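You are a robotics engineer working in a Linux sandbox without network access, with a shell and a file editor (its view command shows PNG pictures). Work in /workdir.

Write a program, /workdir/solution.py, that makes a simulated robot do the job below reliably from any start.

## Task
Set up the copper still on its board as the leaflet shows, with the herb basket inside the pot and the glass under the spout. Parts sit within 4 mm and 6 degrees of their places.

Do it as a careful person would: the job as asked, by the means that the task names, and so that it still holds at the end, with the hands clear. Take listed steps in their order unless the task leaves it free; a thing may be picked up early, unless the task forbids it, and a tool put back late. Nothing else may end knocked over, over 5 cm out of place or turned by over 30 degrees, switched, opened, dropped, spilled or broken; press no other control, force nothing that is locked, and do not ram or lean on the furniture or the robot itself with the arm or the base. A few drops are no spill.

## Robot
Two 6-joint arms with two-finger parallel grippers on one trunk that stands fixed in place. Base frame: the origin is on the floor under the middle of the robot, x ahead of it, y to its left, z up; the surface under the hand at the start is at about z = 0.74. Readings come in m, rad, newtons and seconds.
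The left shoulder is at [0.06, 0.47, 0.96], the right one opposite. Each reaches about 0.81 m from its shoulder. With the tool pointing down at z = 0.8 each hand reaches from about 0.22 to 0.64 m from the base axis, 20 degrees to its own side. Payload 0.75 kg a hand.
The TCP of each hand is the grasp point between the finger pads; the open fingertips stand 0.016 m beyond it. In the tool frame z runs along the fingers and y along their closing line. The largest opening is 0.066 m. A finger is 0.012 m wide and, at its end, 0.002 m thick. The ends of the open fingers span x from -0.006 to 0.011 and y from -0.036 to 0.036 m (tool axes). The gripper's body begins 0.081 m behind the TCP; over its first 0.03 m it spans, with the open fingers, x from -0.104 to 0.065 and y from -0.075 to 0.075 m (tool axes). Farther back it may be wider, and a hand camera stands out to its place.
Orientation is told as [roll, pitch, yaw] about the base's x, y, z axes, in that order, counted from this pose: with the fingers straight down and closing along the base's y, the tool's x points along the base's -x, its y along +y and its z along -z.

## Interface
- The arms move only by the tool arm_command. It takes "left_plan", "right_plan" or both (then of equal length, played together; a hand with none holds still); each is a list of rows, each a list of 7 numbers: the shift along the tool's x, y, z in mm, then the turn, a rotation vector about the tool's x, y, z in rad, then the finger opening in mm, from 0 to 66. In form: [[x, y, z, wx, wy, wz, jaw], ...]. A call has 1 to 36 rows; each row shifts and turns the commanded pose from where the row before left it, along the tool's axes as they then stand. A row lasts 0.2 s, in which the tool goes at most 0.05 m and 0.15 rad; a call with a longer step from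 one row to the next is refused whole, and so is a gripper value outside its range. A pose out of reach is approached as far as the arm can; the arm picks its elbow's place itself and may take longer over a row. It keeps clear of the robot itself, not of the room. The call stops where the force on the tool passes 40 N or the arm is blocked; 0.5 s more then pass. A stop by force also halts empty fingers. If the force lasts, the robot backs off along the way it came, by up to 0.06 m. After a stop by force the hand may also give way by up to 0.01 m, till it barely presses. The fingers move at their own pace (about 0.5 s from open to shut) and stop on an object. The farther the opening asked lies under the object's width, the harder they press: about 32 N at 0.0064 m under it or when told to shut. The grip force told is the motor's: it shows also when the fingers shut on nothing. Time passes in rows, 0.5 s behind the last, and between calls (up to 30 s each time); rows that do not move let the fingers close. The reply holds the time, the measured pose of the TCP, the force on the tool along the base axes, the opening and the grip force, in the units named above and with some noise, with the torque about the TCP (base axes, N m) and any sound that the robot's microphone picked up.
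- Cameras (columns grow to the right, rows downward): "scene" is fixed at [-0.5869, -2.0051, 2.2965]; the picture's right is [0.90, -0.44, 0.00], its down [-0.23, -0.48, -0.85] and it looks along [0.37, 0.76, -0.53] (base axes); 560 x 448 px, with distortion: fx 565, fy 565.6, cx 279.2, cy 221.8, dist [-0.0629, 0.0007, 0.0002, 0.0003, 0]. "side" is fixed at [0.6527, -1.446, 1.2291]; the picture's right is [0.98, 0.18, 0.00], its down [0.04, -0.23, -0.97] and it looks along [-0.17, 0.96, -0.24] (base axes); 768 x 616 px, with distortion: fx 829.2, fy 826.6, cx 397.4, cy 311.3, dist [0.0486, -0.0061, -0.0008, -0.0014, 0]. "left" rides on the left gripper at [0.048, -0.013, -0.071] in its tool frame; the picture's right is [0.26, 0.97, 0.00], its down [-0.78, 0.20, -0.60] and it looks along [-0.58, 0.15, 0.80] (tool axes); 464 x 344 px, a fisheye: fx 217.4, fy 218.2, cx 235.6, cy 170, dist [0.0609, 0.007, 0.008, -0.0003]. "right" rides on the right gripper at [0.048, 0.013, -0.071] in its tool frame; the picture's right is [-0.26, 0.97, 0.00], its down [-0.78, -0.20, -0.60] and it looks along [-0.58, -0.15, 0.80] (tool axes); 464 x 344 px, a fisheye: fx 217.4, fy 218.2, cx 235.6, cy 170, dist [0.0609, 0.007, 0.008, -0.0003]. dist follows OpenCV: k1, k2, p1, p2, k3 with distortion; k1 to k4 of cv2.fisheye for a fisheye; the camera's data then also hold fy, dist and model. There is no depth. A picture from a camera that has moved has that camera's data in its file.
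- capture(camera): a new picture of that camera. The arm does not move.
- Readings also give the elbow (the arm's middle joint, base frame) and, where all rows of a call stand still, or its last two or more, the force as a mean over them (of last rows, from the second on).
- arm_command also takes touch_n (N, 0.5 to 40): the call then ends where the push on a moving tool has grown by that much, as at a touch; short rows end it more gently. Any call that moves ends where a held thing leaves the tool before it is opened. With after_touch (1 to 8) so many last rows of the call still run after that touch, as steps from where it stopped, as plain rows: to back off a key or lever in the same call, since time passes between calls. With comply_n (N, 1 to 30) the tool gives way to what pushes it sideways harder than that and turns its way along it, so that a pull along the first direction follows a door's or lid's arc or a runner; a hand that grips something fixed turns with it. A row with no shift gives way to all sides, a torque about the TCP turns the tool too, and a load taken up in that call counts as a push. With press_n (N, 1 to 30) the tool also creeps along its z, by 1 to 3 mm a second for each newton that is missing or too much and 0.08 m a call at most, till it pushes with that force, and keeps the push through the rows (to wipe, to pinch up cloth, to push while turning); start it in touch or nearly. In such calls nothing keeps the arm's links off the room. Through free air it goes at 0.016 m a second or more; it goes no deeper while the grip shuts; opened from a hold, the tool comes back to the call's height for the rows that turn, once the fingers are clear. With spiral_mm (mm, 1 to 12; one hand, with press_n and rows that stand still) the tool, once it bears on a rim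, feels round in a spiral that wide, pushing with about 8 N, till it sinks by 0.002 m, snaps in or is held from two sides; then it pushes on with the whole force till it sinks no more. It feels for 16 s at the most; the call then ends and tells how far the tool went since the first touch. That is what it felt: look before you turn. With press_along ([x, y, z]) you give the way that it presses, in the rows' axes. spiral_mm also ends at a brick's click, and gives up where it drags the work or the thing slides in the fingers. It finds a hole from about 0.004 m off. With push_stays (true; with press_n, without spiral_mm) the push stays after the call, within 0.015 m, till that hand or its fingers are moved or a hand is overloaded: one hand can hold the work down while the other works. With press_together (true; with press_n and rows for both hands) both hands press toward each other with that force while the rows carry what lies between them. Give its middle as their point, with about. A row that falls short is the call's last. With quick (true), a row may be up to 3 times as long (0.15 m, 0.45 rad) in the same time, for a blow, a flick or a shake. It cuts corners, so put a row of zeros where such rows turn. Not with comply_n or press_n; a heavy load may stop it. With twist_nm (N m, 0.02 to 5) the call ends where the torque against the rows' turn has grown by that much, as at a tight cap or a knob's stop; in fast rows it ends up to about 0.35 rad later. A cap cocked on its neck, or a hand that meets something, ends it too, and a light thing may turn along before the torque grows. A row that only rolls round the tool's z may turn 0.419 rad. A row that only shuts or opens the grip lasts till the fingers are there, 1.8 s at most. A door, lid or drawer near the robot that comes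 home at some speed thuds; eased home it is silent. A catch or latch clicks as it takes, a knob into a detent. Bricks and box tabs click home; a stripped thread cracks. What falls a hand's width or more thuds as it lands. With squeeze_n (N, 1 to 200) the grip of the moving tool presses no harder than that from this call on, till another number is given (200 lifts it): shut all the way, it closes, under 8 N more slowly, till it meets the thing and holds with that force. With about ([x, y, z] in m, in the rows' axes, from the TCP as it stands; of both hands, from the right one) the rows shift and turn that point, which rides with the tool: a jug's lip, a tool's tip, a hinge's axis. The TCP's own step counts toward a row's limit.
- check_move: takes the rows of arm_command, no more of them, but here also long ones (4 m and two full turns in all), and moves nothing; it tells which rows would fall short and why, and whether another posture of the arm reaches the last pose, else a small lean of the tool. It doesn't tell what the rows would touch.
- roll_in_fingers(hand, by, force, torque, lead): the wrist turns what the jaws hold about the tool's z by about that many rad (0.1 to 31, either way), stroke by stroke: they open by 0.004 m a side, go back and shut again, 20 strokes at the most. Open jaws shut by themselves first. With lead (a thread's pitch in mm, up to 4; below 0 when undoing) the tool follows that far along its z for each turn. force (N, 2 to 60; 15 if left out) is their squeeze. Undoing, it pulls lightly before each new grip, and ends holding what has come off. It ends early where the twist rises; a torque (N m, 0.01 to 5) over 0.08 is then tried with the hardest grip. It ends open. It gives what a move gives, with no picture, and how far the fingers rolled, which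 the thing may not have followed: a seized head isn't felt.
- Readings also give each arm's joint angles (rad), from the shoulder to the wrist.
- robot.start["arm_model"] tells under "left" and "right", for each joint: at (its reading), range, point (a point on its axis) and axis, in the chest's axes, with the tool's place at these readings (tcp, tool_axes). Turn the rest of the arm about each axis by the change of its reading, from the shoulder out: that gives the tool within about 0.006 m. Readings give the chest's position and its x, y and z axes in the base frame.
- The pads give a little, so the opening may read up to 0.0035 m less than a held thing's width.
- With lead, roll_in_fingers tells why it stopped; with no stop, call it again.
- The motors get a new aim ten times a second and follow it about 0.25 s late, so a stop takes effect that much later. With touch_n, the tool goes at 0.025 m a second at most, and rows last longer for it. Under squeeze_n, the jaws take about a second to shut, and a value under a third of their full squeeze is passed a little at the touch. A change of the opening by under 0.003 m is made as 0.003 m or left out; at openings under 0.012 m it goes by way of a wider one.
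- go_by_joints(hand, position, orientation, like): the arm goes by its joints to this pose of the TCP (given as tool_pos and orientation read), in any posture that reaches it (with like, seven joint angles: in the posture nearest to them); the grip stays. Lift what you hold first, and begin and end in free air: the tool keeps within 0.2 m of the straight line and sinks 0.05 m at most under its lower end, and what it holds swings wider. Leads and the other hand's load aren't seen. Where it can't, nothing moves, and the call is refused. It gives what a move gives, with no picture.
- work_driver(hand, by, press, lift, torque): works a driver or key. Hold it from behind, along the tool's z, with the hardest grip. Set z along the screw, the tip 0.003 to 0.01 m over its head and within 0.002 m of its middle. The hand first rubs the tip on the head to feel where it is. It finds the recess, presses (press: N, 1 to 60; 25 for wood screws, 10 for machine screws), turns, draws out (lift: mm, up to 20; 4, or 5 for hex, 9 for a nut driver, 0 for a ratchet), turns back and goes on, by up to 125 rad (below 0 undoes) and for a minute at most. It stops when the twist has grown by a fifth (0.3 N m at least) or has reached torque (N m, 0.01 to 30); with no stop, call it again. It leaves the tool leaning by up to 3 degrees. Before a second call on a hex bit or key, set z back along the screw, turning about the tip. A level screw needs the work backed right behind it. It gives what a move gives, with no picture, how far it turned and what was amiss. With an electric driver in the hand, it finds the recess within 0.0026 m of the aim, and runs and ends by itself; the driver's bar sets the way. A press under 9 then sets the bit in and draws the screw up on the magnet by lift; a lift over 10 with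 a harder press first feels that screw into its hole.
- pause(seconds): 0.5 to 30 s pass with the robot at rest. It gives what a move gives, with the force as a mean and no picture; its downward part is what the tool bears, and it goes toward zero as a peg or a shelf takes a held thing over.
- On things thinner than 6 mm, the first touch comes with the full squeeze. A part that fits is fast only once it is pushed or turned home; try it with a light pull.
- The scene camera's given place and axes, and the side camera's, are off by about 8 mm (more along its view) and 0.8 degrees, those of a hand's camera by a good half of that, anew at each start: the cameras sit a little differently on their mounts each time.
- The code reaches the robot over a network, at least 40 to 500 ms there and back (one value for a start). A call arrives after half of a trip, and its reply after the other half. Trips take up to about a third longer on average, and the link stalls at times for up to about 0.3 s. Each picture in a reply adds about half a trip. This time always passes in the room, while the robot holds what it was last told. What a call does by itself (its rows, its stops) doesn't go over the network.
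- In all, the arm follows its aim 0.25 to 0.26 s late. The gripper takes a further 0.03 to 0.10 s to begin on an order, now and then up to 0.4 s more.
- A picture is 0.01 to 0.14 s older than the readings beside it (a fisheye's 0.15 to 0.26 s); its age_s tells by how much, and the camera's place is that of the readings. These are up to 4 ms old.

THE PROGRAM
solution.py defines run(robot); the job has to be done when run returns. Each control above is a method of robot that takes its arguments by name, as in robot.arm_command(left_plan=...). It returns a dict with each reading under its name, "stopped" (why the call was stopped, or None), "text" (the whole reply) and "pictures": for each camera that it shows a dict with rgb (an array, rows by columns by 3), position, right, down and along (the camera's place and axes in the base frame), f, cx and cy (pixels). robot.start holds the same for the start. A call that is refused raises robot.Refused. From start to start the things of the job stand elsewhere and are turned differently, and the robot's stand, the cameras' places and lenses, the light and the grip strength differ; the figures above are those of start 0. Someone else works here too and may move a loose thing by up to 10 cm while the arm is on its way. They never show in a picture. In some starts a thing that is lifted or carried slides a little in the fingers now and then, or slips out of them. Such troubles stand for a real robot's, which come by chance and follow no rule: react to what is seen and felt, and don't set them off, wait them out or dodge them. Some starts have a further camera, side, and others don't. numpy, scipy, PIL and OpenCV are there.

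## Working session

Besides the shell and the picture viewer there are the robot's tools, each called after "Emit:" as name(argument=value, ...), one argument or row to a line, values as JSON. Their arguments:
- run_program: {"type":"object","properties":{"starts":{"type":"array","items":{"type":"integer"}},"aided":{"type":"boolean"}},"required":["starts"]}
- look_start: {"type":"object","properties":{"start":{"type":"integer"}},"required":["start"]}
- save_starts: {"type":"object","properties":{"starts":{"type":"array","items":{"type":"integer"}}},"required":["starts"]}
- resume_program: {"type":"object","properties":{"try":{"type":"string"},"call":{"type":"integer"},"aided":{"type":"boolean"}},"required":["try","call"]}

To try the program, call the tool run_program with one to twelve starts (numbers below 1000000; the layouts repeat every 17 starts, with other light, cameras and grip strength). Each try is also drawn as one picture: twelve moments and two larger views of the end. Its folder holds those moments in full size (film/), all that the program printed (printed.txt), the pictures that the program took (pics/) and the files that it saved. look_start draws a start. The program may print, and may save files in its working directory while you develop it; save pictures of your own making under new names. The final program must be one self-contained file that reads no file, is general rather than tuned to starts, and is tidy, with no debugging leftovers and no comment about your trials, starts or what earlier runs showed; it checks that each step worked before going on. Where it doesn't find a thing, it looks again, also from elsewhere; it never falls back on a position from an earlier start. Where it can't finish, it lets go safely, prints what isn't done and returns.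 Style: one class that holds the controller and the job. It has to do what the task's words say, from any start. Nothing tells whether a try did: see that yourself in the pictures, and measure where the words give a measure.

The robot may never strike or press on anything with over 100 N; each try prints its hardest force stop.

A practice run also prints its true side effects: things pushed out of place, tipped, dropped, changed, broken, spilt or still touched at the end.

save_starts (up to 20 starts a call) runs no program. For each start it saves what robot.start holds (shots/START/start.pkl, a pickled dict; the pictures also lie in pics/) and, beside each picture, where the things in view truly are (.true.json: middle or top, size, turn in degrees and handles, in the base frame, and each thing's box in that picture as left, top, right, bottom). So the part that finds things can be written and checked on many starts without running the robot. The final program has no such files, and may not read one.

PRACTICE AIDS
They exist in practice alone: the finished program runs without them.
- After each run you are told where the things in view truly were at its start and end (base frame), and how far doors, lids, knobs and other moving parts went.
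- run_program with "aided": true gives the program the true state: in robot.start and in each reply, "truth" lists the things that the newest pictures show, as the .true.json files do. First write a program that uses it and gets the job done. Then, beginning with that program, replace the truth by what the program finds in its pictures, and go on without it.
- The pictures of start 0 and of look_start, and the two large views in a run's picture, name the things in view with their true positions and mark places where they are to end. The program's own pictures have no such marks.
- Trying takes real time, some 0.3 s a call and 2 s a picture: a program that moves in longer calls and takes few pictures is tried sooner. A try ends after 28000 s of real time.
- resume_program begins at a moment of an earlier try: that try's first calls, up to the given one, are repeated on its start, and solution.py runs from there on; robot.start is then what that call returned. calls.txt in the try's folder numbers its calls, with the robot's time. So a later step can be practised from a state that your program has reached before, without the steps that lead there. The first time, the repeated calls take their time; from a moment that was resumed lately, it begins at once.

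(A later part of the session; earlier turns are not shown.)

```bash
cd /workdir; ls; wc -l src/*; cat src/6e_job*
```

```text
dev
pics
runs
shots
solution.py
src
src_016
src_018
src_022
src_025
src_026
src_032
src_032b
src_034
src_035
src_037
start0
   292 src/1_geometry.py
    90 src/2_parts.py
   159 src/3_arm.py
   275 src/4_vision.py
   196 src/5_grasps.py
   270 src/6a_belief.py
   224 src/6b_find.py
   206 src/6c_move.py
   215 src/6d_plan.py
   532 src/6e_job.py
  2459 total

    # ------------------------------------------------------------ looking for things

    def free_hands(self, point):
        """The empty hands, the nearest to a point first."""
        return sorted((hand for hand in HANDS if not self.load_of(hand)),
                      key=lambda hand: np.linalg.norm(SHOULDER[hand] - point))

    def tour(self, repeat=0):
        """Takes pictures all over the table with the empty hands; each repeat does so from other places."""
        views, hands = [], self.free_hands(SHOULDER["left"])
        self.jaw.update(dict.fromkeys(hands, OPEN))
        for hand in HANDS:
            self.park(hand)
        for hand in hands:
            for x, y, z, azimuth, tilt in SURVEY:
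                place = (np.array([x, y, z]) + repeat * SURVEY_SHIFT) * [1, SIDE[hand], 1]
                tool = frame(place, aimed(azimuth * SIDE[hand] * DEG, tilt * DEG))
                with suppress(Failure):
                    if room(hand, tool, OPEN, self.scene(hand)) > 0.025:
                        self.travel(hand, tool)
                        views.append(self.look(hand) if self.anchor else self.picture(hand))
            self.park(hand)
        return views

    def survey(self):
        for repeat in range(3):
            views = self.tour(repeat)
            middle = [view for hand in HANDS for view in [view for view in views if view.hand == hand][:3]]
            with suppress(Failure):
                return self.make_sense(views, middle)
        raise Impasse("the board is nowhere to be seen")

    def lose(self, name):
        """Drops a part from the known ones; its last pose tells where to look for it."""
        if name in self.anchor:
            if name in self.unproven:
                self.mirages[name].append(self.pose(name)[:3, 3])
            if name not in self.unproven or name not in self.last_seen:
                self.last_seen[name] = self.pose(name)
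            del self.anchor[name]
            self.held_by.pop(name, None)
            self.done.discard(name)

    def look_round(self, name):
        """Looks for a part round its last place, from more and more sides, and stays above where it may be."""
        model, views = SHAPES[name], []
        centre = np.r_[apply(self.last_seen[name], middle_of(name))[:2], TABLE]
        radius = np.linalg.norm((model.high - model.low)[:2]) / 2
        area = np.mgrid[-0.3:0.3:0.012, -0.3:0.3:0.012, 0:1].reshape(3, -1).T
        self.unsafe = centre + UP * model.high[2] + area[np.linalg.norm(area, axis=1) < 0.11 + radius]
        hands = self.free_hands(centre)
        for round_of_looks in ((hands[0],) * 3, (hands[0], hands[-1], hands[-1])):
            for hand in round_of_looks:
                with suppress(Failure):
                    self.park(OTHER[hand])
                    views.append(self.watch(hand, centre, [], [view.way for view in views], dip=0.9,
                                            distances=0.8 * radius + np.array([0.22, 0.27, 0.33, 0.39])))
            self.search([name], views, centre, fallen=True)
            if name in self.anchor:
                break
        self.unsafe = area[:0]
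        return views

    def find_again(self, name):
        """Looks for a part round the spot where it was last seen, and then everywhere."""
        self.searches[name] += 1
        views = self.look_round(name) if name in self.last_seen else []
        if name not in self.anchor or len(self.mirages[name]) % 3 == 2:
            self.anchor.pop(name, None)
            views += self.tour(self.searches[name] - 1)
            self.replay(views, list(self.anchor))
            self.search([name], views, fallen=True)
        if name in self.anchor:
            self.replay(views, [name])
            self.searches[name] = 0

    def take_stock(self):
        """Sees to it that all things on the table are where they are thought to be."""
        suspects = self.suspects()
        for hand in HANDS if suspects else ():
            with suppress(Failure):
                self.withdraw(hand)
        for name in suspects:
            self.suspicion[name] = 0
            if name in self.done and "board" not in suspects:
                self.inspect(name, self.free_hands(self.pose(name)[:3, 3])[:1])
            else:
                self.lose(name)
        for name in COLOUR_OF:
            while name not in self.anchor and self.searches[name] < (1 if name in ("holder", "rest") else 2):
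                self.find_again(name)

    def check_scene(self):
        for name in self.suspects():
            raise Failure(f"the {name} seems to have moved")

    def make_out_spout(self):
        """Looks at the cooler from all sides until it is clear where its spout points."""
        views = []
        while self.clarity["cooler"] < 15:
            supports = [view.fits["cooler"].support for view in views if "cooler" in view.fits]
            if len(views) == 6 or len(views) >= 2 and max(supports, default=0) < 0.4:
                raise Lost("cooler")
            middle = apply(self.pose("cooler"), UP * 0.03)
            ways = [view.way for view in views]
            views.append(self.watch(self.free_hands(middle)[0], middle, ["cooler"], ways, dip=0.7))
            pose, self.clarity["cooler"] = self.best_turn("cooler", self.pose("cooler"), views)
            self.believe("cooler", pose, self.resting_doubt("cooler", pose, 2, 4))

    def sees(self, hand, name):
        fit = self.look(hand).fits.get(name)
        return bool(fit and fit.good)

    def confirm(self, hand, name):
        """Makes sure that a part is where it is thought to be, or near it. One in the fingers is still there."""
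        for shift, turn in [(0, 0), (4, 4)] + [(8, 15), (4, 25)] * (name in self.held_by):
            self.loosen(name, self.play_of(name, shift, turn) * (shift > 0))
            if self.sees(hand, name):
                return
        if name not in self.held_by or self.is_empty(self.held_by[name], name):
            raise Lost(name)

    def inspect(self, name, hands):
        """Makes sure of a part's pose from where the hands are, or else from other places."""
        if any([self.sees(hand, name) for hand in hands]):
            return
        ways, top = [], apply(self.pose(name), UP * SHAPES[name].high[2] * 0.7)
        self.loosen(name, spread(3, 3))
        for hand in (*hands, *hands):
            with suppress(Failure):
                view = self.watch(hand, top, [name], ways)
                ways.append(view.way)
                if name in view.fits and view.fits[name].good:
                    return
        raise Lost(name)

    def play_of(self, name, shift, turn):
        """The covariance of a part that may have shifted and turned by so many mm and degrees."""
        if name not in self.held_by:
            return self.resting_doubt(name, self.pose(name), shift, turn)
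        about_pads = carried(frame(-PAD) @ self.own_pose(name))
        return about_pads @ spread([shift, 0.3 * shift, shift], [0.4 * turn, turn, 0.4 * turn]) @ about_pads.T

    # ------------------------------------------------------------ handling

    def approach(self, hand, name, grasp):
        """Brings the open fingers round a part, looking again at each step."""
        afar = raised(backed(self.pose(name) @ grasp, 0.09), 0.03)
        if np.isfinite(self.strains(hand, afar)) and room(hand, afar, self.jaw[hand], self.scene(hand)) > 0.02:
            self.travel(hand, afar)
            self.confirm(hand, name)
        self.travel(hand, backed(self.pose(name) @ grasp))
        self.confirm(hand, name)
        self.check_scene()
        outside = self.tool(hand)
        try:
            for back, tolerance in ((0.024, 2 * MM), (0, 1.2 * MM)):
                self.settle(hand, backed(self.pose(name) @ grasp, back), tolerance)
                self.confirm(hand, name)
            if np.linalg.norm(gap(self.tool(hand), self.pose(name) @ grasp)[:3]) > 1.5 * MM:
                self.settle(hand, self.pose(name) @ grasp, MM)
        except Failure:
            self.glide(hand, outside)
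            raise

    def pick(self, hand, name, index):
        """Takes a part from the table, from its seat or from the other hand."""
        part, giver, lift = PARTS[name], self.held_by.get(name), self.lift_for(name)
        if not giver:
            self.park(OTHER[hand])
        self.jaw[hand], self.attempt = part.opening[index], (hand, self.pose(name) @ part.frames[index])
        self.approach(hand, name, part.frames[index])
        in_hand = inverse(self.tool(hand)) @ self.pose(name)
        self.set_jaw(hand, 0)
        if not -7 * MM < self.width[hand] - part.width[index] < 3 * MM:
            self.set_jaw(hand, part.opening[index])
            self.glide(hand, backed(self.tool(hand)))
            raise Failure(f"the fingers did not close on the {name}")
        self.believe(name, in_hand, spread(0.5, 0.5), hand)
        if giver:
            self.set_jaw(giver, self.release_opening(giver))
            self.glide(giver, backed(self.tool(giver)))
        else:
            self.glide(hand, raised(self.tool(hand), lift), learn=False)
        self.loosen(name, self.play_of(name, 1.5, 5))
        self.confirm(hand, name)

    def is_empty(self, hand, name):
        return self.width[hand] < max(0.3 * PARTS[name].width.min(), 2 * MM)

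    def check_hold(self, hand, name):
        """Finds out how a part sits in the fingers after a move."""
        if self.is_empty(hand, name):
            raise Lost(name)
        self.loosen(name, self.play_of(name, 0.5, 1.5))
        self.confirm(hand, name)

    def lined_up(self, name, target):
        """The pose of a held part that has its leads where they are at the target; it may keep a small lean."""
        pose, leads = self.pose(name), PARTS[name].leads
        if name == "thermometer" or lean(inverse(target) @ pose) > 2 * DEG:
            return target
        now, wanted = apply(pose, leads), apply(target, leads)
        a, b = ((points - points.mean(0))[:, :2] @ [1, 1j] for points in (now, wanted))
        return frame(wanted.mean(0)) @ spin(np.angle((b * a.conj()).sum())) @ frame(-now.mean(0)) @ pose

    def offset(self, name, target):
        """How far a part's leads are beside their places at the target, and how far above them."""
        misses = apply(self.pose(name), PARTS[name].leads) - apply(target, PARTS[name].leads)
        return np.linalg.norm(misses[:, :2], axis=1).max(), misses[:, 2].max()

    def bring(self, hand, name, pose, tolerance):
        """Brings a held part to a pose; its height matters less than its place."""
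        tool = pose @ inverse(self.own_pose(name))
        if not np.isfinite(self.strains(hand, tool, -0.03)):
            raise Failure(f"the {hand} arm does not reach far enough with the {name}")
        for _ in range(4):
            self.glide(hand, tool)
            beside, over = self.offset(name, pose)
            if beside < tolerance and abs(over) < 2.5 * tolerance * self.unsteadiness(hand):
                break
        self.loosen(name, self.play_of(name, 0.1, 0.3))

    def stack_drift(self, name):
        """By how much a part is aimed off within its seat's play, so that the offsets in the stack do not add up."""
        if name not in ("pot", "head", "pipe"):
            return np.zeros(3)
        board = self.pose("board")
        offset = apply(inverse(board) @ self.seat(name), PARTS[name].leads[0])[:2] - np.multiply(POT_AT, MM)
        return board[:3, :2] @ unit(offset) * min(np.linalg.norm(offset) / 2, 0.8 * MM)

    def insert(self, hand, name, turn):
        """Lowers a held part into its seat while the other hand's camera watches."""
        part = PARTS[name]
        subjects = [name, part.support] + ["cooler"] * (name == "pipe")
        distances = (0.13,) * (name in ("basket", "thermometer")) + (0.17, 0.21, 0.26, 0.32)

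        def above(height):
            return raised(self.seat(name) @ turn, height)

        self.travel(hand, above(part.entry + HOVER) @ inverse(self.own_pose(name)))
        self.check_hold(hand, name)
        mouth = apply(above(part.entry + 0.004), part.leads).mean(0)
        last = above(0) @ inverse(self.own_pose(name))
        # The second look guides the part in. It is then along the fingers' closing line, or along the spout.
        ways = {"thermometer": [last[:3, 1]], "cooler": [above(0)[:3, 1]]}.get(name, [])
        drift = self.stack_drift(name)
        for attempt in range(4):
            self.check_scene()
            ways.append(self.watch(OTHER[hand], mouth, subjects, ways[-1:], [last, backed(last)], distances).way)
            self.check_scene()
            if lean(inverse(above(0)) @ self.pose(name)) > 12 * DEG:
                raise Failure(f"the {name} has turned in the fingers")
            hover = 4 * MM * self.unsteadiness(hand) if attempt else 9 * MM
            self.bring(hand, name, above(part.entry + hover), MM)
            self.look(hand)
            if attempt and self.line_up(hand, name, subjects, above):
                if self.lower(hand, name, above, drift):
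                    return self.let_go(hand, name, self.seat(name)[2, 3])
                miss = (apply(self.pose(name), part.leads) - apply(above(0), part.leads)).mean(0)
                drift[:2] += 0.5 * miss[:2] * min(1, 4 * MM / np.linalg.norm(miss[:2]))
                self.glide(hand, raised(self.tool(hand), 0.007 - self.offset(name, above(part.entry))[1]), 0.3, False)
                self.loosen(name, self.play_of(name, 1, 6))
                self.check_hold(hand, name)
        raise Failure(f"the {name} does not go into its seat")

    def line_up(self, hand, name, subjects, above):
        """Brings a part right over its seat; tells whether the watching camera bears that out."""
        entry, hover = PARTS[name].entry, 3 * MM * self.unsteadiness(hand)
        for tolerance in np.array([0.8, 0.8, 0.9, 1.1, 1.3, 1.5]) * MM:
            fits = self.look(OTHER[hand]).fits
            unsure = [subject for subject in subjects if subject in fits and fits[subject].support < UNSURE]
            beside, over = self.offset(name, above(entry))
            for subject in unsure:
                self.loosen(subject, self.play_of(subject, 2, 5))
            if not unsure:
                if beside < tolerance and over < 1.8 * hover:
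                    break
                self.bring(hand, name, self.lined_up(name, above(entry + hover)), tolerance - 0.1 * MM)
            self.look(hand)
        return not unsure

    def lower(self, hand, name, above, drift):
        """Lowers a part step by step, aiming off against a drift; tells whether it went down to its seat."""
        part = PARTS[name]
        heights = part.entry - np.array([6, 12, 25]) * MM
        for height in [*heights[heights > 3 * MM], part.release]:
            goal = frame(-drift) @ self.lined_up(name, above(height))
            self.glide(hand, goal @ inverse(self.own_pose(name)), 0.2, learn=False)
            target = above(max(height, 0))
            held_up = self.offset(name, target)[1] > 2.5 * MM
            self.loosen(name, self.play_of(name, 1, 5 if held_up else 1))
            looks = [self.look(camera).fits for camera in (hand, OTHER[hand])]
            pushed = max((fits[part.support].support for fits in looks if part.support in fits), default=1) < UNSURE
            beside, over = self.offset(name, target)
            askew = lean(inverse(target) @ self.pose(name))
            lag = 3.5 if height == part.release else 7.5 if height < 6 * MM else 4.5  # deep in its seat it may rub
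            if pushed or beside > 2.8 * MM or over > lag * MM or askew > 5 * DEG:
                return False
        return True

    def let_go(self, hand, name, height):
        """Opens the fingers and backs off; a part that is about upright comes to stand at that height."""
        pose = self.pose(name)
        unrest = spread(1.5, 4 if name == "thermometer" or lean(pose) > 5 * DEG else [1, 1, 2])
        if lean(pose) < 0.3:
            pose = frame([*pose[:2, 3], height]) @ spin(heading(pose))
        self.set_jaw(hand, self.release_opening(hand))
        self.believe(name, pose, unrest)
        self.look(hand)
        self.glide(hand, backed(self.tool(hand)))
        self.loosen(name, unrest / 2)

    def plumb(self, name):
        """Measures the seated thermometer's lean, close up and level; a picture shows it only across its view."""
        dial, ways, seen = apply(self.pose(name), DIAL), [], []
        self.loosen(name, ABOUT_DIAL @ spread([1, 1, 0], 4) @ ABOUT_DIAL.T)
        for hand in self.free_hands(dial) * 2:
            with suppress(Failure):
                view = self.watch(hand, dial, [name, "pipe"], ways, distances=(0.12, 0.145, 0.18), dip=-0.3)
                ways.append(view.way)
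                if name in view.fits and view.fits[name].good:
                    seen.append(unit(view.way[:2]))
            if len(seen) > 1 and np.linalg.svd(seen)[1][1] > 0.6:
                return

    def set_down(self, hand, name, pose):
        """Stands a held part on the table."""
        self.travel(hand, raised(pose, HOVER) @ inverse(self.own_pose(name)))
        self.check_hold(hand, name)
        self.bring(hand, name, raised(pose, 0.005), MM)
        self.look(hand)
        self.glide(hand, self.lined_up(name, pose) @ inverse(self.own_pose(name)), 0.2, learn=False)
        self.let_go(hand, name, pose[2, 3])
        self.inspect(name, [hand])

    def put_away(self, hand, name):
        """Puts a held part on a free spot of the table, lying if it cannot stand."""
        scene, grip = self.clouds(), inverse(self.own_pose(name))
        lying = {"pipe": [[np.pi / 2, 0, 0], [-np.pi / 2, 0, 0]], "thermometer": [[63 * DEG, 0, 0]]}
        rests = [laid(name, turn) @ same for turn in lying.get(name, [np.zeros(3)]) for same in same_turns(name)[::8]]
        poses = np.array([frame([*spot[:2], 0]) @ spin(angle) @ rest for spot in free_spots(name, scene)[::3]
                          for angle in np.arange(0, 6.28, 0.5) for rest in rests]).reshape(-1, 4, 4)
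        costs = self.reach_costs(hand, name, poses @ grip, HOVER)
        for i in np.argsort(costs)[:min(np.isfinite(costs).sum(), 3000):10]:
            if room(hand, poses[i] @ grip, self.release_opening(hand), scene) > 2 * MM:
                return self.set_down(hand, name, poses[i])
        raise Failure(f"there is no room for the {name}")

    def lay_off(self, hand, name):
        """Lowers a held part straight onto whatever is under it, and lets go."""
        tool, scene, load = self.tool(hand), self.scene(hand), (SHAPES[name], self.own_pose(name))
        while room(hand, tool, self.width[hand], scene, load) > MM:
            tool = raised(tool, -MM)
        with suppress(Failure):
            self.glide(hand, tool, 0.3, learn=False)
        self.let_go(hand, name, (tool @ load[1])[2, 3])

    def give_way(self, hand, name):
        """After a stop under a heavy load: asks less of the shoulder from now on, and stands a low part down."""
        torque = shoulder_torques(hand, self.tool(hand), PARTS[name].mass)
        if torque > EASY_TORQUE:
            self.easy_torque[hand] = min(self.easy_torque[hand], torque - 1)
            if self.pose(name)[2, 3] < TABLE + 0.016:
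                self.lay_off(hand, name)

    def withdraw(self, hand):
        """Takes a hand up and out of the way; an empty one opens first."""
        if not self.load_of(hand):
            self.set_jaw(hand, max(self.jaw[hand], self.release_opening(hand)))
        above = [tool for tool in self.escapes(hand, self.tool(hand)) if tool[2, 3] < 1.05]
        if above and self.tool(hand)[2, 3] < 0.92:
            with suppress(Failure):
                self.travel(hand, max(above, key=lambda tool: tool[2, 3]))
        self.park(hand)

    def deliver(self, name):
        """Takes a held part to its seat, or as far as a stopover."""
        hand = self.held_by[name]
        self.park(OTHER[hand])
        holds = self.present_holds(name)
        way = self.best_way(name, {hand: holds})
        turn = way.tip @ same_turns(name)[way.hold]
        self.attempt = hand, (self.seat(name) if way.stopover is None else way.stopover) @ way.tip @ holds[0][way.hold]
        if way.stopover is None:
            self.insert(hand, name, turn)
            self.inspect(name, [hand, OTHER[hand]])
            if name == "thermometer":
                self.plumb(name)
        elif way.stopover[2, 3] < TABLE + 0.02:
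            self.set_down(hand, name, way.stopover @ turn)
        else:
            self.travel(hand, way.stopover @ holds[0][way.hold])
            self.check_hold(hand, name)
            self.pick(*self.best_grasp(name))

    def is_home(self, name):
        """Whether a part sits in its seat; one that did so is allowed for the unrest of its estimate."""
        if name in self.held_by or name not in self.anchor or not self.has_seat(name):
            return False
        seat, pose = self.seat(name), self.pose(name)
        turn = wrapped(heading(pose) - heading(seat), PERIOD[name]) if name in PERIOD else 0
        askew = max(abs(turn), lean(pose))
        if name == "thermometer":  # its lean is measured more closely, and shows also in how far the dial hangs over
            askew = max(askew, np.linalg.norm(apply(pose - seat, DIAL)[:2]) / (32 * MM)) - DEG
        shift, angle = (5.5 * MM, 6 * DEG) if name in self.done else (3.5 * MM, 3.5 * DEG)
        return np.linalg.norm(pose[:3, 3] - seat[:3, 3]) < shift and askew < angle

    def next_part(self):
        """The first part of the leaflet that is not in its place; one in the fingers goes first."""
        self.done = {name for name in PARTS if self.is_home(name)}
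        return next((name for name in [*self.held_by, *PARTS] if name not in self.done), None)

    def topmost(self, name):
        """The part that has to come off first if this one is to be moved."""
        for cover in COVERS.get(name, ()):
            height = self.pose(cover)[2, 3] - TABLE if cover in self.anchor else 0
            if height > 0.12 or height > 0.015 and self.is_near_seat(cover):
                return self.topmost(cover)
        return name

    def measure(self, name):
        """Takes a part's pose anew, from two sides."""
        middle, ways = apply(self.pose(name), middle_of(name)), []
        self.loosen(name, spread(2, 2))
        for hand in self.free_hands(middle):
            with suppress(Failure):
                ways.append(self.watch(hand, middle, [name], ways).way)

    def find_grasp(self, name):
        """Plans how to take a part; if there is no way, looks closer, and then searches for the part anew."""
        with suppress(Failure):
            return self.best_grasp(name)
        self.measure(name)
        try:
            return self.best_grasp(name)
        except Failure:
            self.unproven.add(name)
            self.lose(name)
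            raise

    def advance(self, name):
        """Does the next thing that brings a part nearer to its seat."""
        self.take_stock()
        if name not in self.anchor or not self.has_seat(name):
            raise Impasse(f"the {name} or its seat is not to be seen within reach")
        if name not in self.held_by and self.topmost(name) != name:
            self.measure(name)
        if name != self.next_part():
            return
        if name in self.held_by:
            in_turn = self.done >= set(list(PARTS)[:list(PARTS).index(name)])
            return self.deliver(name) if in_turn else self.put_away(self.held_by[name], name)
        name = self.topmost(name)
        if name == "cooler":
            self.make_out_spout()
        self.pick(*self.find_grasp(name))

    def review(self):
        """Looks at the finished still from both sides."""
        for name in PARTS:
            self.loosen(name, spread(0.7, 0.7))
        for hand in HANDS:
            self.park(OTHER[hand])
            middle = apply(self.pose("board"), UP * 0.15)
            ways = []
            for _ in range(2):
                ways.append(self.watch(hand, middle, ["pipe", "glass"], ways, distances=(0.28, 0.34, 0.4), dip=0.4).way)
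        self.take_stock()

    def recover(self, failure):
        """After a failed step: draws empty hands back, and notes what has gone missing."""
        if self.attempt:
            self.shunned[self.attempt[0]].append(self.attempt[1])
        lost = [failure.name] if isinstance(failure, Lost) and failure.name not in self.held_by else []
        for name, hand in list(self.held_by.items()):
            self.set_jaw(hand, 0)
            if self.is_empty(hand, name):
                self.lose(name)
            elif isinstance(failure, Stopped) and failure.hand == hand:
                with suppress(Failure):
                    self.give_way(hand, name)
        for hand in HANDS:
            if not self.load_of(hand):
                with suppress(Failure):
                    self.withdraw(hand)
        for name in lost:
            self.lose(name)

    def assemble(self):
        """Works through the leaflet until a last look finds all parts in their places."""
        steps, reviewed = Counter(), False
        while True:
            name, self.attempt = self.next_part(), None
            steps[name] += 1
            if name is None and (reviewed or steps[name] > 4):
                return
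            if steps[name] > MOST_STEPS + 3 * (name in self.held_by):
                raise Impasse(f"the {name} cannot be brought to its place")
            try:
                self.advance(name) if name else self.review()
                reviewed = name is None
            except Failure as failure:
                print(f"Trouble with the {name or 'last look'}: {failure}")
                self.recover(failure)

    def finish(self):
        """Puts down what is still held, takes the hands away and tells what is not done."""
        for name, hand in list(self.held_by.items()):
            for way in (self.put_away, self.put_away, self.lay_off):
                with suppress(Failure, self.robot.Refused):
                    if name in self.held_by:
                        way(hand, name)
        for hand in HANDS:
            with suppress(Failure, self.robot.Refused):
                self.withdraw(hand)
        undone = [name for name in PARTS if not self.is_home(name)]
        print("Not in place: " + ", ".join(undone) if undone else "The still is set up.")

    def build(self):
        try:
            self.take_control()
            self.survey()
            self.assemble()
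        except (Impasse, Failure, self.robot.Refused) as reason:
            print(f"Giving up: {reason}")
        self.finish()


def run(robot):
    StillBuilder(robot).build()
```

```bash
cd /workdir; cat src/6d_plan*; cat dev/ed.py
```

```text
    # ------------------------------------------------------------ planning

    def has_seat(self, name):
        return PARTS[name].support in self.anchor and (name != "pipe" or "cooler" in self.anchor)

    def seat(self, name):
        """Where a part belongs, by the places of the parts that bear it."""
        part = PARTS[name]
        support = self.pose(part.support)
        if name != "pipe":
            return frame(apply(support, part.seat + UP * part.entry) - UP * part.entry) @ spin(heading(support))
        top, inlet = (apply(self.pose(below), UP * SHAPES[below].high[2]) for below in ("head", "cooler"))
        span = inlet - top
        height = top[2] - SHAPES["head"].high[2] + part.seat[2]
        return frame([*(top + 0.3 * span)[:2], height]) @ spin(np.arctan2(span[1], span[0])) @ frame(
            [-0.3 * PIPE_SPAN * MM, 0, 0])

    def is_near_seat(self, name):
        return self.has_seat(name) and np.linalg.norm(self.pose(name)[:3, 3] - self.seat(name)[:3, 3]) < 0.03

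    def bearing_costs(self, hand, name, tools):
        """How awkward it is to bear a part at tool frames; far out, the shoulder can hardly lift it."""
        overload = shoulder_torques(hand, tools, PARTS[name].mass) - self.easy_torque[hand]
        return self.strains(hand, tools) + 4 * np.maximum(overload, 0) ** 2

    def reach_costs(self, hand, name, tools, lift):
        return (self.bearing_costs(hand, name, tools) + 0.4 * self.strains(hand, raised(tools, lift), -0.04)
                + 0.2 * self.strains(hand, backed(tools), -0.04))

    def hold_costs(self, hand, name, holds, pose, lift, scene):
        """Adds to the costs of holds on a part what it takes to reach it at a pose, to lift it, and to back off."""
        frames, openings, costs = holds
        tools = pose @ frames
        costs = costs + self.reach_costs(hand, name, tools, lift)
        for failed in self.shunned[hand]:
            costs += 1.5 * np.exp(-((tools - failed) ** 2 * [3, 3, 3, 300]).sum((1, 2)))
        scene = scene[(np.linalg.norm(scene - pose[:3, 3], axis=1) < 0.36) | (scene[:, 2] > 0.9)]
        for i in np.flatnonzero(np.isfinite(costs)):
            clear = np.inf
            for tool in (tools[i], backed(tools[i], 0.02), backed(tools[i]), raised(tools[i], lift)):
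                if clear > GRAZE:
                    clear = min(clear, room(hand, tool, openings[i], scene))
            costs[i] += 2.5 * max(1 - clear / 0.016, 0) ** 2 + 2 * (clear < 2 * MM) + 8 * (clear <= 0)
            if clear <= GRAZE:
                costs[i] = np.inf
        return costs

    def seat_costs(self, hand, name, holds, scene):
        """For each hold, what it takes to seat a part with it, and how the part is tipped for that."""
        costs = []
        for tip in PARTS[name].tips:
            if not costs or costs[0].min() > 3:
                costs.append(7 * lean(tip) + self.hold_costs(hand, name, holds, self.seat(name) @ tip,
                                                             PARTS[name].entry + HOVER, scene))
        return np.min(costs, 0), np.array(PARTS[name].tips)[np.argmin(costs, 0)]

    def present_holds(self, name):
        """The hold that a hand has on a part, for each turn that leaves the part as it is."""
        frames = np.array([turn @ inverse(self.own_pose(name)) for turn in same_turns(name)])
        return frames, np.full(len(frames), self.width[self.held_by[name]] + LEAST_RELEASE), np.zeros(len(frames))

    def release_opening(self, hand):
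        """How wide the fingers may open where they are."""
        scene = self.scene(hand, [self.load_of(hand)])
        openings = np.minimum(self.width[hand] + np.array([0.014, 0.011, 0.008, LEAST_RELEASE]), OPEN)
        rooms = [min(hand_room(self.tool(hand), wide, scene), 2.5 * MM) for wide in openings]
        return openings[np.argmax(rooms)]

    def is_toppled(self, name):
        return lean(self.pose(name)) > 35 * DEG

    def stopovers(self, name, scene):
        """Poses at which a part can change hands: on the free table if it stands safely, or in the air."""
        turns = [spin(angle) for angle in turns_of(name, 15 * DEG)] if name in PERIOD else [np.eye(4)]
        poses, unsteady = [], name in ("pipe", "thermometer")
        if not unsteady:
            spots = free_spots(name, scene)
            poses = [frame(spot) @ turn for spot in spots[::len(spots) * len(turns) // 1200 + 1] for turn in turns]
        if self.is_toppled(name):
            turns += [spin(way) @ frame(axes=rotation([0, tilt * DEG, 0]))
                      for way in AZIMUTHS[::6] for tilt in (45, 90)]
        if unsteady or self.is_toppled(name):
            tree = cKDTree(scene)
            middles = product((0.33, 0.42, 0.51, 0.58), (-0.22, -0.11, 0, 0.11, 0.22), (0.88, 0.95, 1.03))
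            aloft = [frame(middle) @ turn @ frame(-middle_of(name)) for middle in middles for turn in turns]
            poses += [pose for pose in aloft if tree.query(apply(pose, SHAPES[name].cloud[::9]))[0].min() > 0.06]
        return poses

    def handover_cost(self, name, pose, giver, holds, giving, taking):
        """The best pair of holds that keeps two hands apart: its cost and the giver's hold."""
        part, taker = PARTS[name], OTHER[giver]
        best = np.inf, 0
        for i in np.argsort(giving)[:40]:
            if giving[i] + taking.min() >= best[0]:
                break
            arm = arm_cloud(giver, pose @ holds[0][i], holds[1][i], 1)
            for j in np.argsort(taking)[:80]:
                if giving[i] + taking[j] >= best[0]:
                    break
                clear = min(hand_room(backed(pose @ part.frames[j], back), part.opening[j], arm) for back in (0, 0.03))
                if clear > 4 * MM:
                    best = min(best, (giving[i] + taking[j] + 1.5 * max(1 - clear / 0.014, 0) ** 2, i))
        return best

    def best_way(self, name, holds):
        """Chooses a hand and one of its holds, and the stopover that the part needs on its way, if any."""
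        scene, seat = self.clouds([name]), self.seat(name)
        best = SimpleNamespace(cost=np.inf)
        for hand in holds:
            costs, tips = self.seat_costs(hand, name, holds[hand], scene)
            hold = costs.argmin()
            if costs[hold] < best.cost:
                best = SimpleNamespace(cost=costs[hold], hand=hand, hold=hold, tip=tips[hold], stopover=None)
        if best.cost < STOPOVER_COST + 0.3:
            return best
        part, onward = graspable(name), {}
        for hand in HANDS:
            placing = self.seat_costs(hand, name, (part.frames, part.width + LEAST_RELEASE, part.cost), scene)[0]
            if self.is_toppled(name):  # once it is in a common grasp, it may stop over again
                placing = np.minimum(placing, np.where(part.cost < RESCUE, part.cost + 2 * STOPOVER_COST, np.inf))
            onward[hand] = part.frames, part.opening, best_of_kind(name, placing)

        def least(hand, frames, _, costs, pose):
            usable = np.isfinite(costs)
            return (costs[usable] + self.bearing_costs(hand, name, pose @ frames[usable])).min(initial=np.inf)

        ranked = []
        for pose in self.stopovers(name, scene):
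            aloft = pose[2, 3] > TABLE + 0.02
            second = {hand: least(hand, *onward[hand], pose) for hand in HANDS}
            for giver in holds:
                taker = OTHER[giver] if aloft else min(HANDS, key=second.get)
                near = 0.1 * np.linalg.norm(pose[:3, 3] - seat[:3, 3]) + 0.2 * lean(pose)
                cost = least(giver, *holds[giver], pose) + second[taker] + near + fall_cost(name, pose)
                ranked.append((cost, len(ranked), pose, giver, taker))
        for rank, (cost, _, pose, giver, taker) in enumerate(sorted(ranked)[:40]):
            if cost + STOPOVER_COST >= best.cost or rank >= 8 and np.isfinite(best.cost):
                break
            giving = self.hold_costs(giver, name, holds[giver], pose, HOVER, scene)
            taking = self.hold_costs(taker, name, onward[taker], pose, HOVER, scene)
            cost, hold = giving.min() + taking.min(), giving.argmin()
            if pose[2, 3] > TABLE + 0.02:
                cost, hold = self.handover_cost(name, pose, giver, holds[giver], giving, taking)
            cost += STOPOVER_COST + fall_cost(name, pose)
            if cost < best.cost:
                best = SimpleNamespace(cost=cost, hand=giver, hold=hold, tip=np.eye(4), stopover=pose)
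        if not np.isfinite(best.cost):
            raise Failure(f"no hand can bring the {name} to its place")
        return best

    def best_grasp(self, name):
        """The hand and the grasp with which to take a part, from the table or from the other hand."""
        part, pose, giver = graspable(name), self.pose(name), self.held_by.get(name)
        scene = self.clouds([name])
        if giver:
            scene = np.r_[scene, arm_cloud(giver, self.tool(giver), self.width[giver] + LEAST_RELEASE, 1)]
        holds, lift = (part.frames, part.opening, part.cost), 0 if giver else self.lift_for(name)
        taking = {hand: self.hold_costs(hand, name, holds, pose, lift, scene) for hand in HANDS if hand != giver}
        way = self.best_way(name, {hand: (part.frames, part.width + LEAST_RELEASE, best_of_kind(name, costs))
                                   for hand, costs in taking.items()})
        return way.hand, name, np.where(part.kind == part.kind[way.hold], taking[way.hand], np.inf).argmin()

    def lift_for(self, name):
        """How far a part has to rise to come free of what it stands in."""
        return HOVER + (PARTS[name].entry if self.is_near_seat(name) or name == "pipe" else 0)

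    def watch(self, hand, target, subjects, earlier=(), keep_clear=(), distances=(0.17, 0.21, 0.26, 0.32), dip=0.5):
        """Brings a camera to where it sees parts round a target well, across the earlier lines of sight, and looks."""
        self.jaw[hand] = OPEN
        tools, ways, distance = viewpoints(self.mount(hand), target, np.array(distances))
        travel = np.linalg.norm((self.postures(hand, tools) - self.joints[hand]) * [1, 1, 1, 0.3, 0.3, 0.3], axis=1)
        costs = self.strains(hand, tools, 0.05) + 6 * distance + 1.5 * (np.arcsin(-ways[:, 2]) - dip) ** 2
        costs += 0.15 * travel
        for way in earlier:
            costs += 2 * (unit(ways[:, :2]) @ unit(way[:2])) ** 2 + 2 * np.exp(10 * (ways @ way - 1))
        if not subjects:  # a search needs the whole picture round the target
            costs -= 8 * (ways * (tools @ self.mount(hand))[:, :3, 2]).sum(1)
        other = OTHER[hand]
        scene = np.concatenate([self.scene(hand)] + [arm_cloud(other, tool, OPEN) for tool in keep_clear])
        marks = {}
        for name in subjects:
            cloud = apply(self.pose(name), SHAPES[name].cloud)
            marks[name] = cloud[np.argsort(np.linalg.norm(cloud - target, axis=1))[:240:10]]
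        if subjects[:1] == ["cooler"]:
            marks["spout"] = apply(self.pose("cooler"), SPOUT_BACK)
            costs += (ways @ self.pose("cooler")[:3, 0]) ** 2
        screens = [(name, SHAPES[name], inverse(self.pose(name))) for name in self.anchor] + [
            (None, model, inverse(pose)) for model, pose in hand_pieces(self.tool(other), self.width[other])]

        def hidden(name, tool):
            eye = (tool @ self.mount(hand))[:3, 3]
            fingers = [(None, model, inverse(pose)) for model, pose in hand_pieces(tool, OPEN)[1:]]
            return np.any([blocked(model, apply(back, eye), apply(back, marks[name]))
                           for screen, model, back in screens + fingers
                           if screen not in subjects or name == "spout"], 0).mean()

        choices, waiting = [], list(np.argsort(costs)[:np.isfinite(costs).sum()][:500])
        for margin in [0.02] * 4 + [0.012] * 6:
            while waiting and len(choices) < 40 and costs[waiting[0]] < min(choices, default=[np.inf])[0]:
                i = waiting.pop(0)
                if room(hand, tools[i], OPEN, scene) > 0.024:
                    choices.append((costs[i] + 4 * max((hidden(name, tools[i]) for name in marks), default=0), i))
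            if not choices:
                break
            choices.sort()
            i = choices.pop(0)[1]
            stages = self.route(hand, tools[i], margin)
            with suppress(Failure):
                if stages:
                    self.drive(hand, stages, 1.0 if margin > 0.015 else 0.75)
                    view = self.look(hand)
                    view.way = ways[i]
                    return view
        raise Failure(f"the {hand} camera finds no place to look from")
def sub(f,a,b):
    f='/workdir/src/'+[x for x in __import__('os').listdir('/workdir/src') if x.startswith(f)][0]
    s=open(f).read(); assert s.count(a)==1,(f,a,s.count(a)); open(f,'w').write(s.replace(a,b))
def rep(f,a,b,new):
    f='/workdir/src/'+[x for x in __import__('os').listdir('/workdir/src') if x.startswith(f)][0]
    s=open(f).read(); i=s.index(a); j=s.index(b,i+1) if b else len(s); open(f,'w').write(s[:i]+new+s[j:])
```

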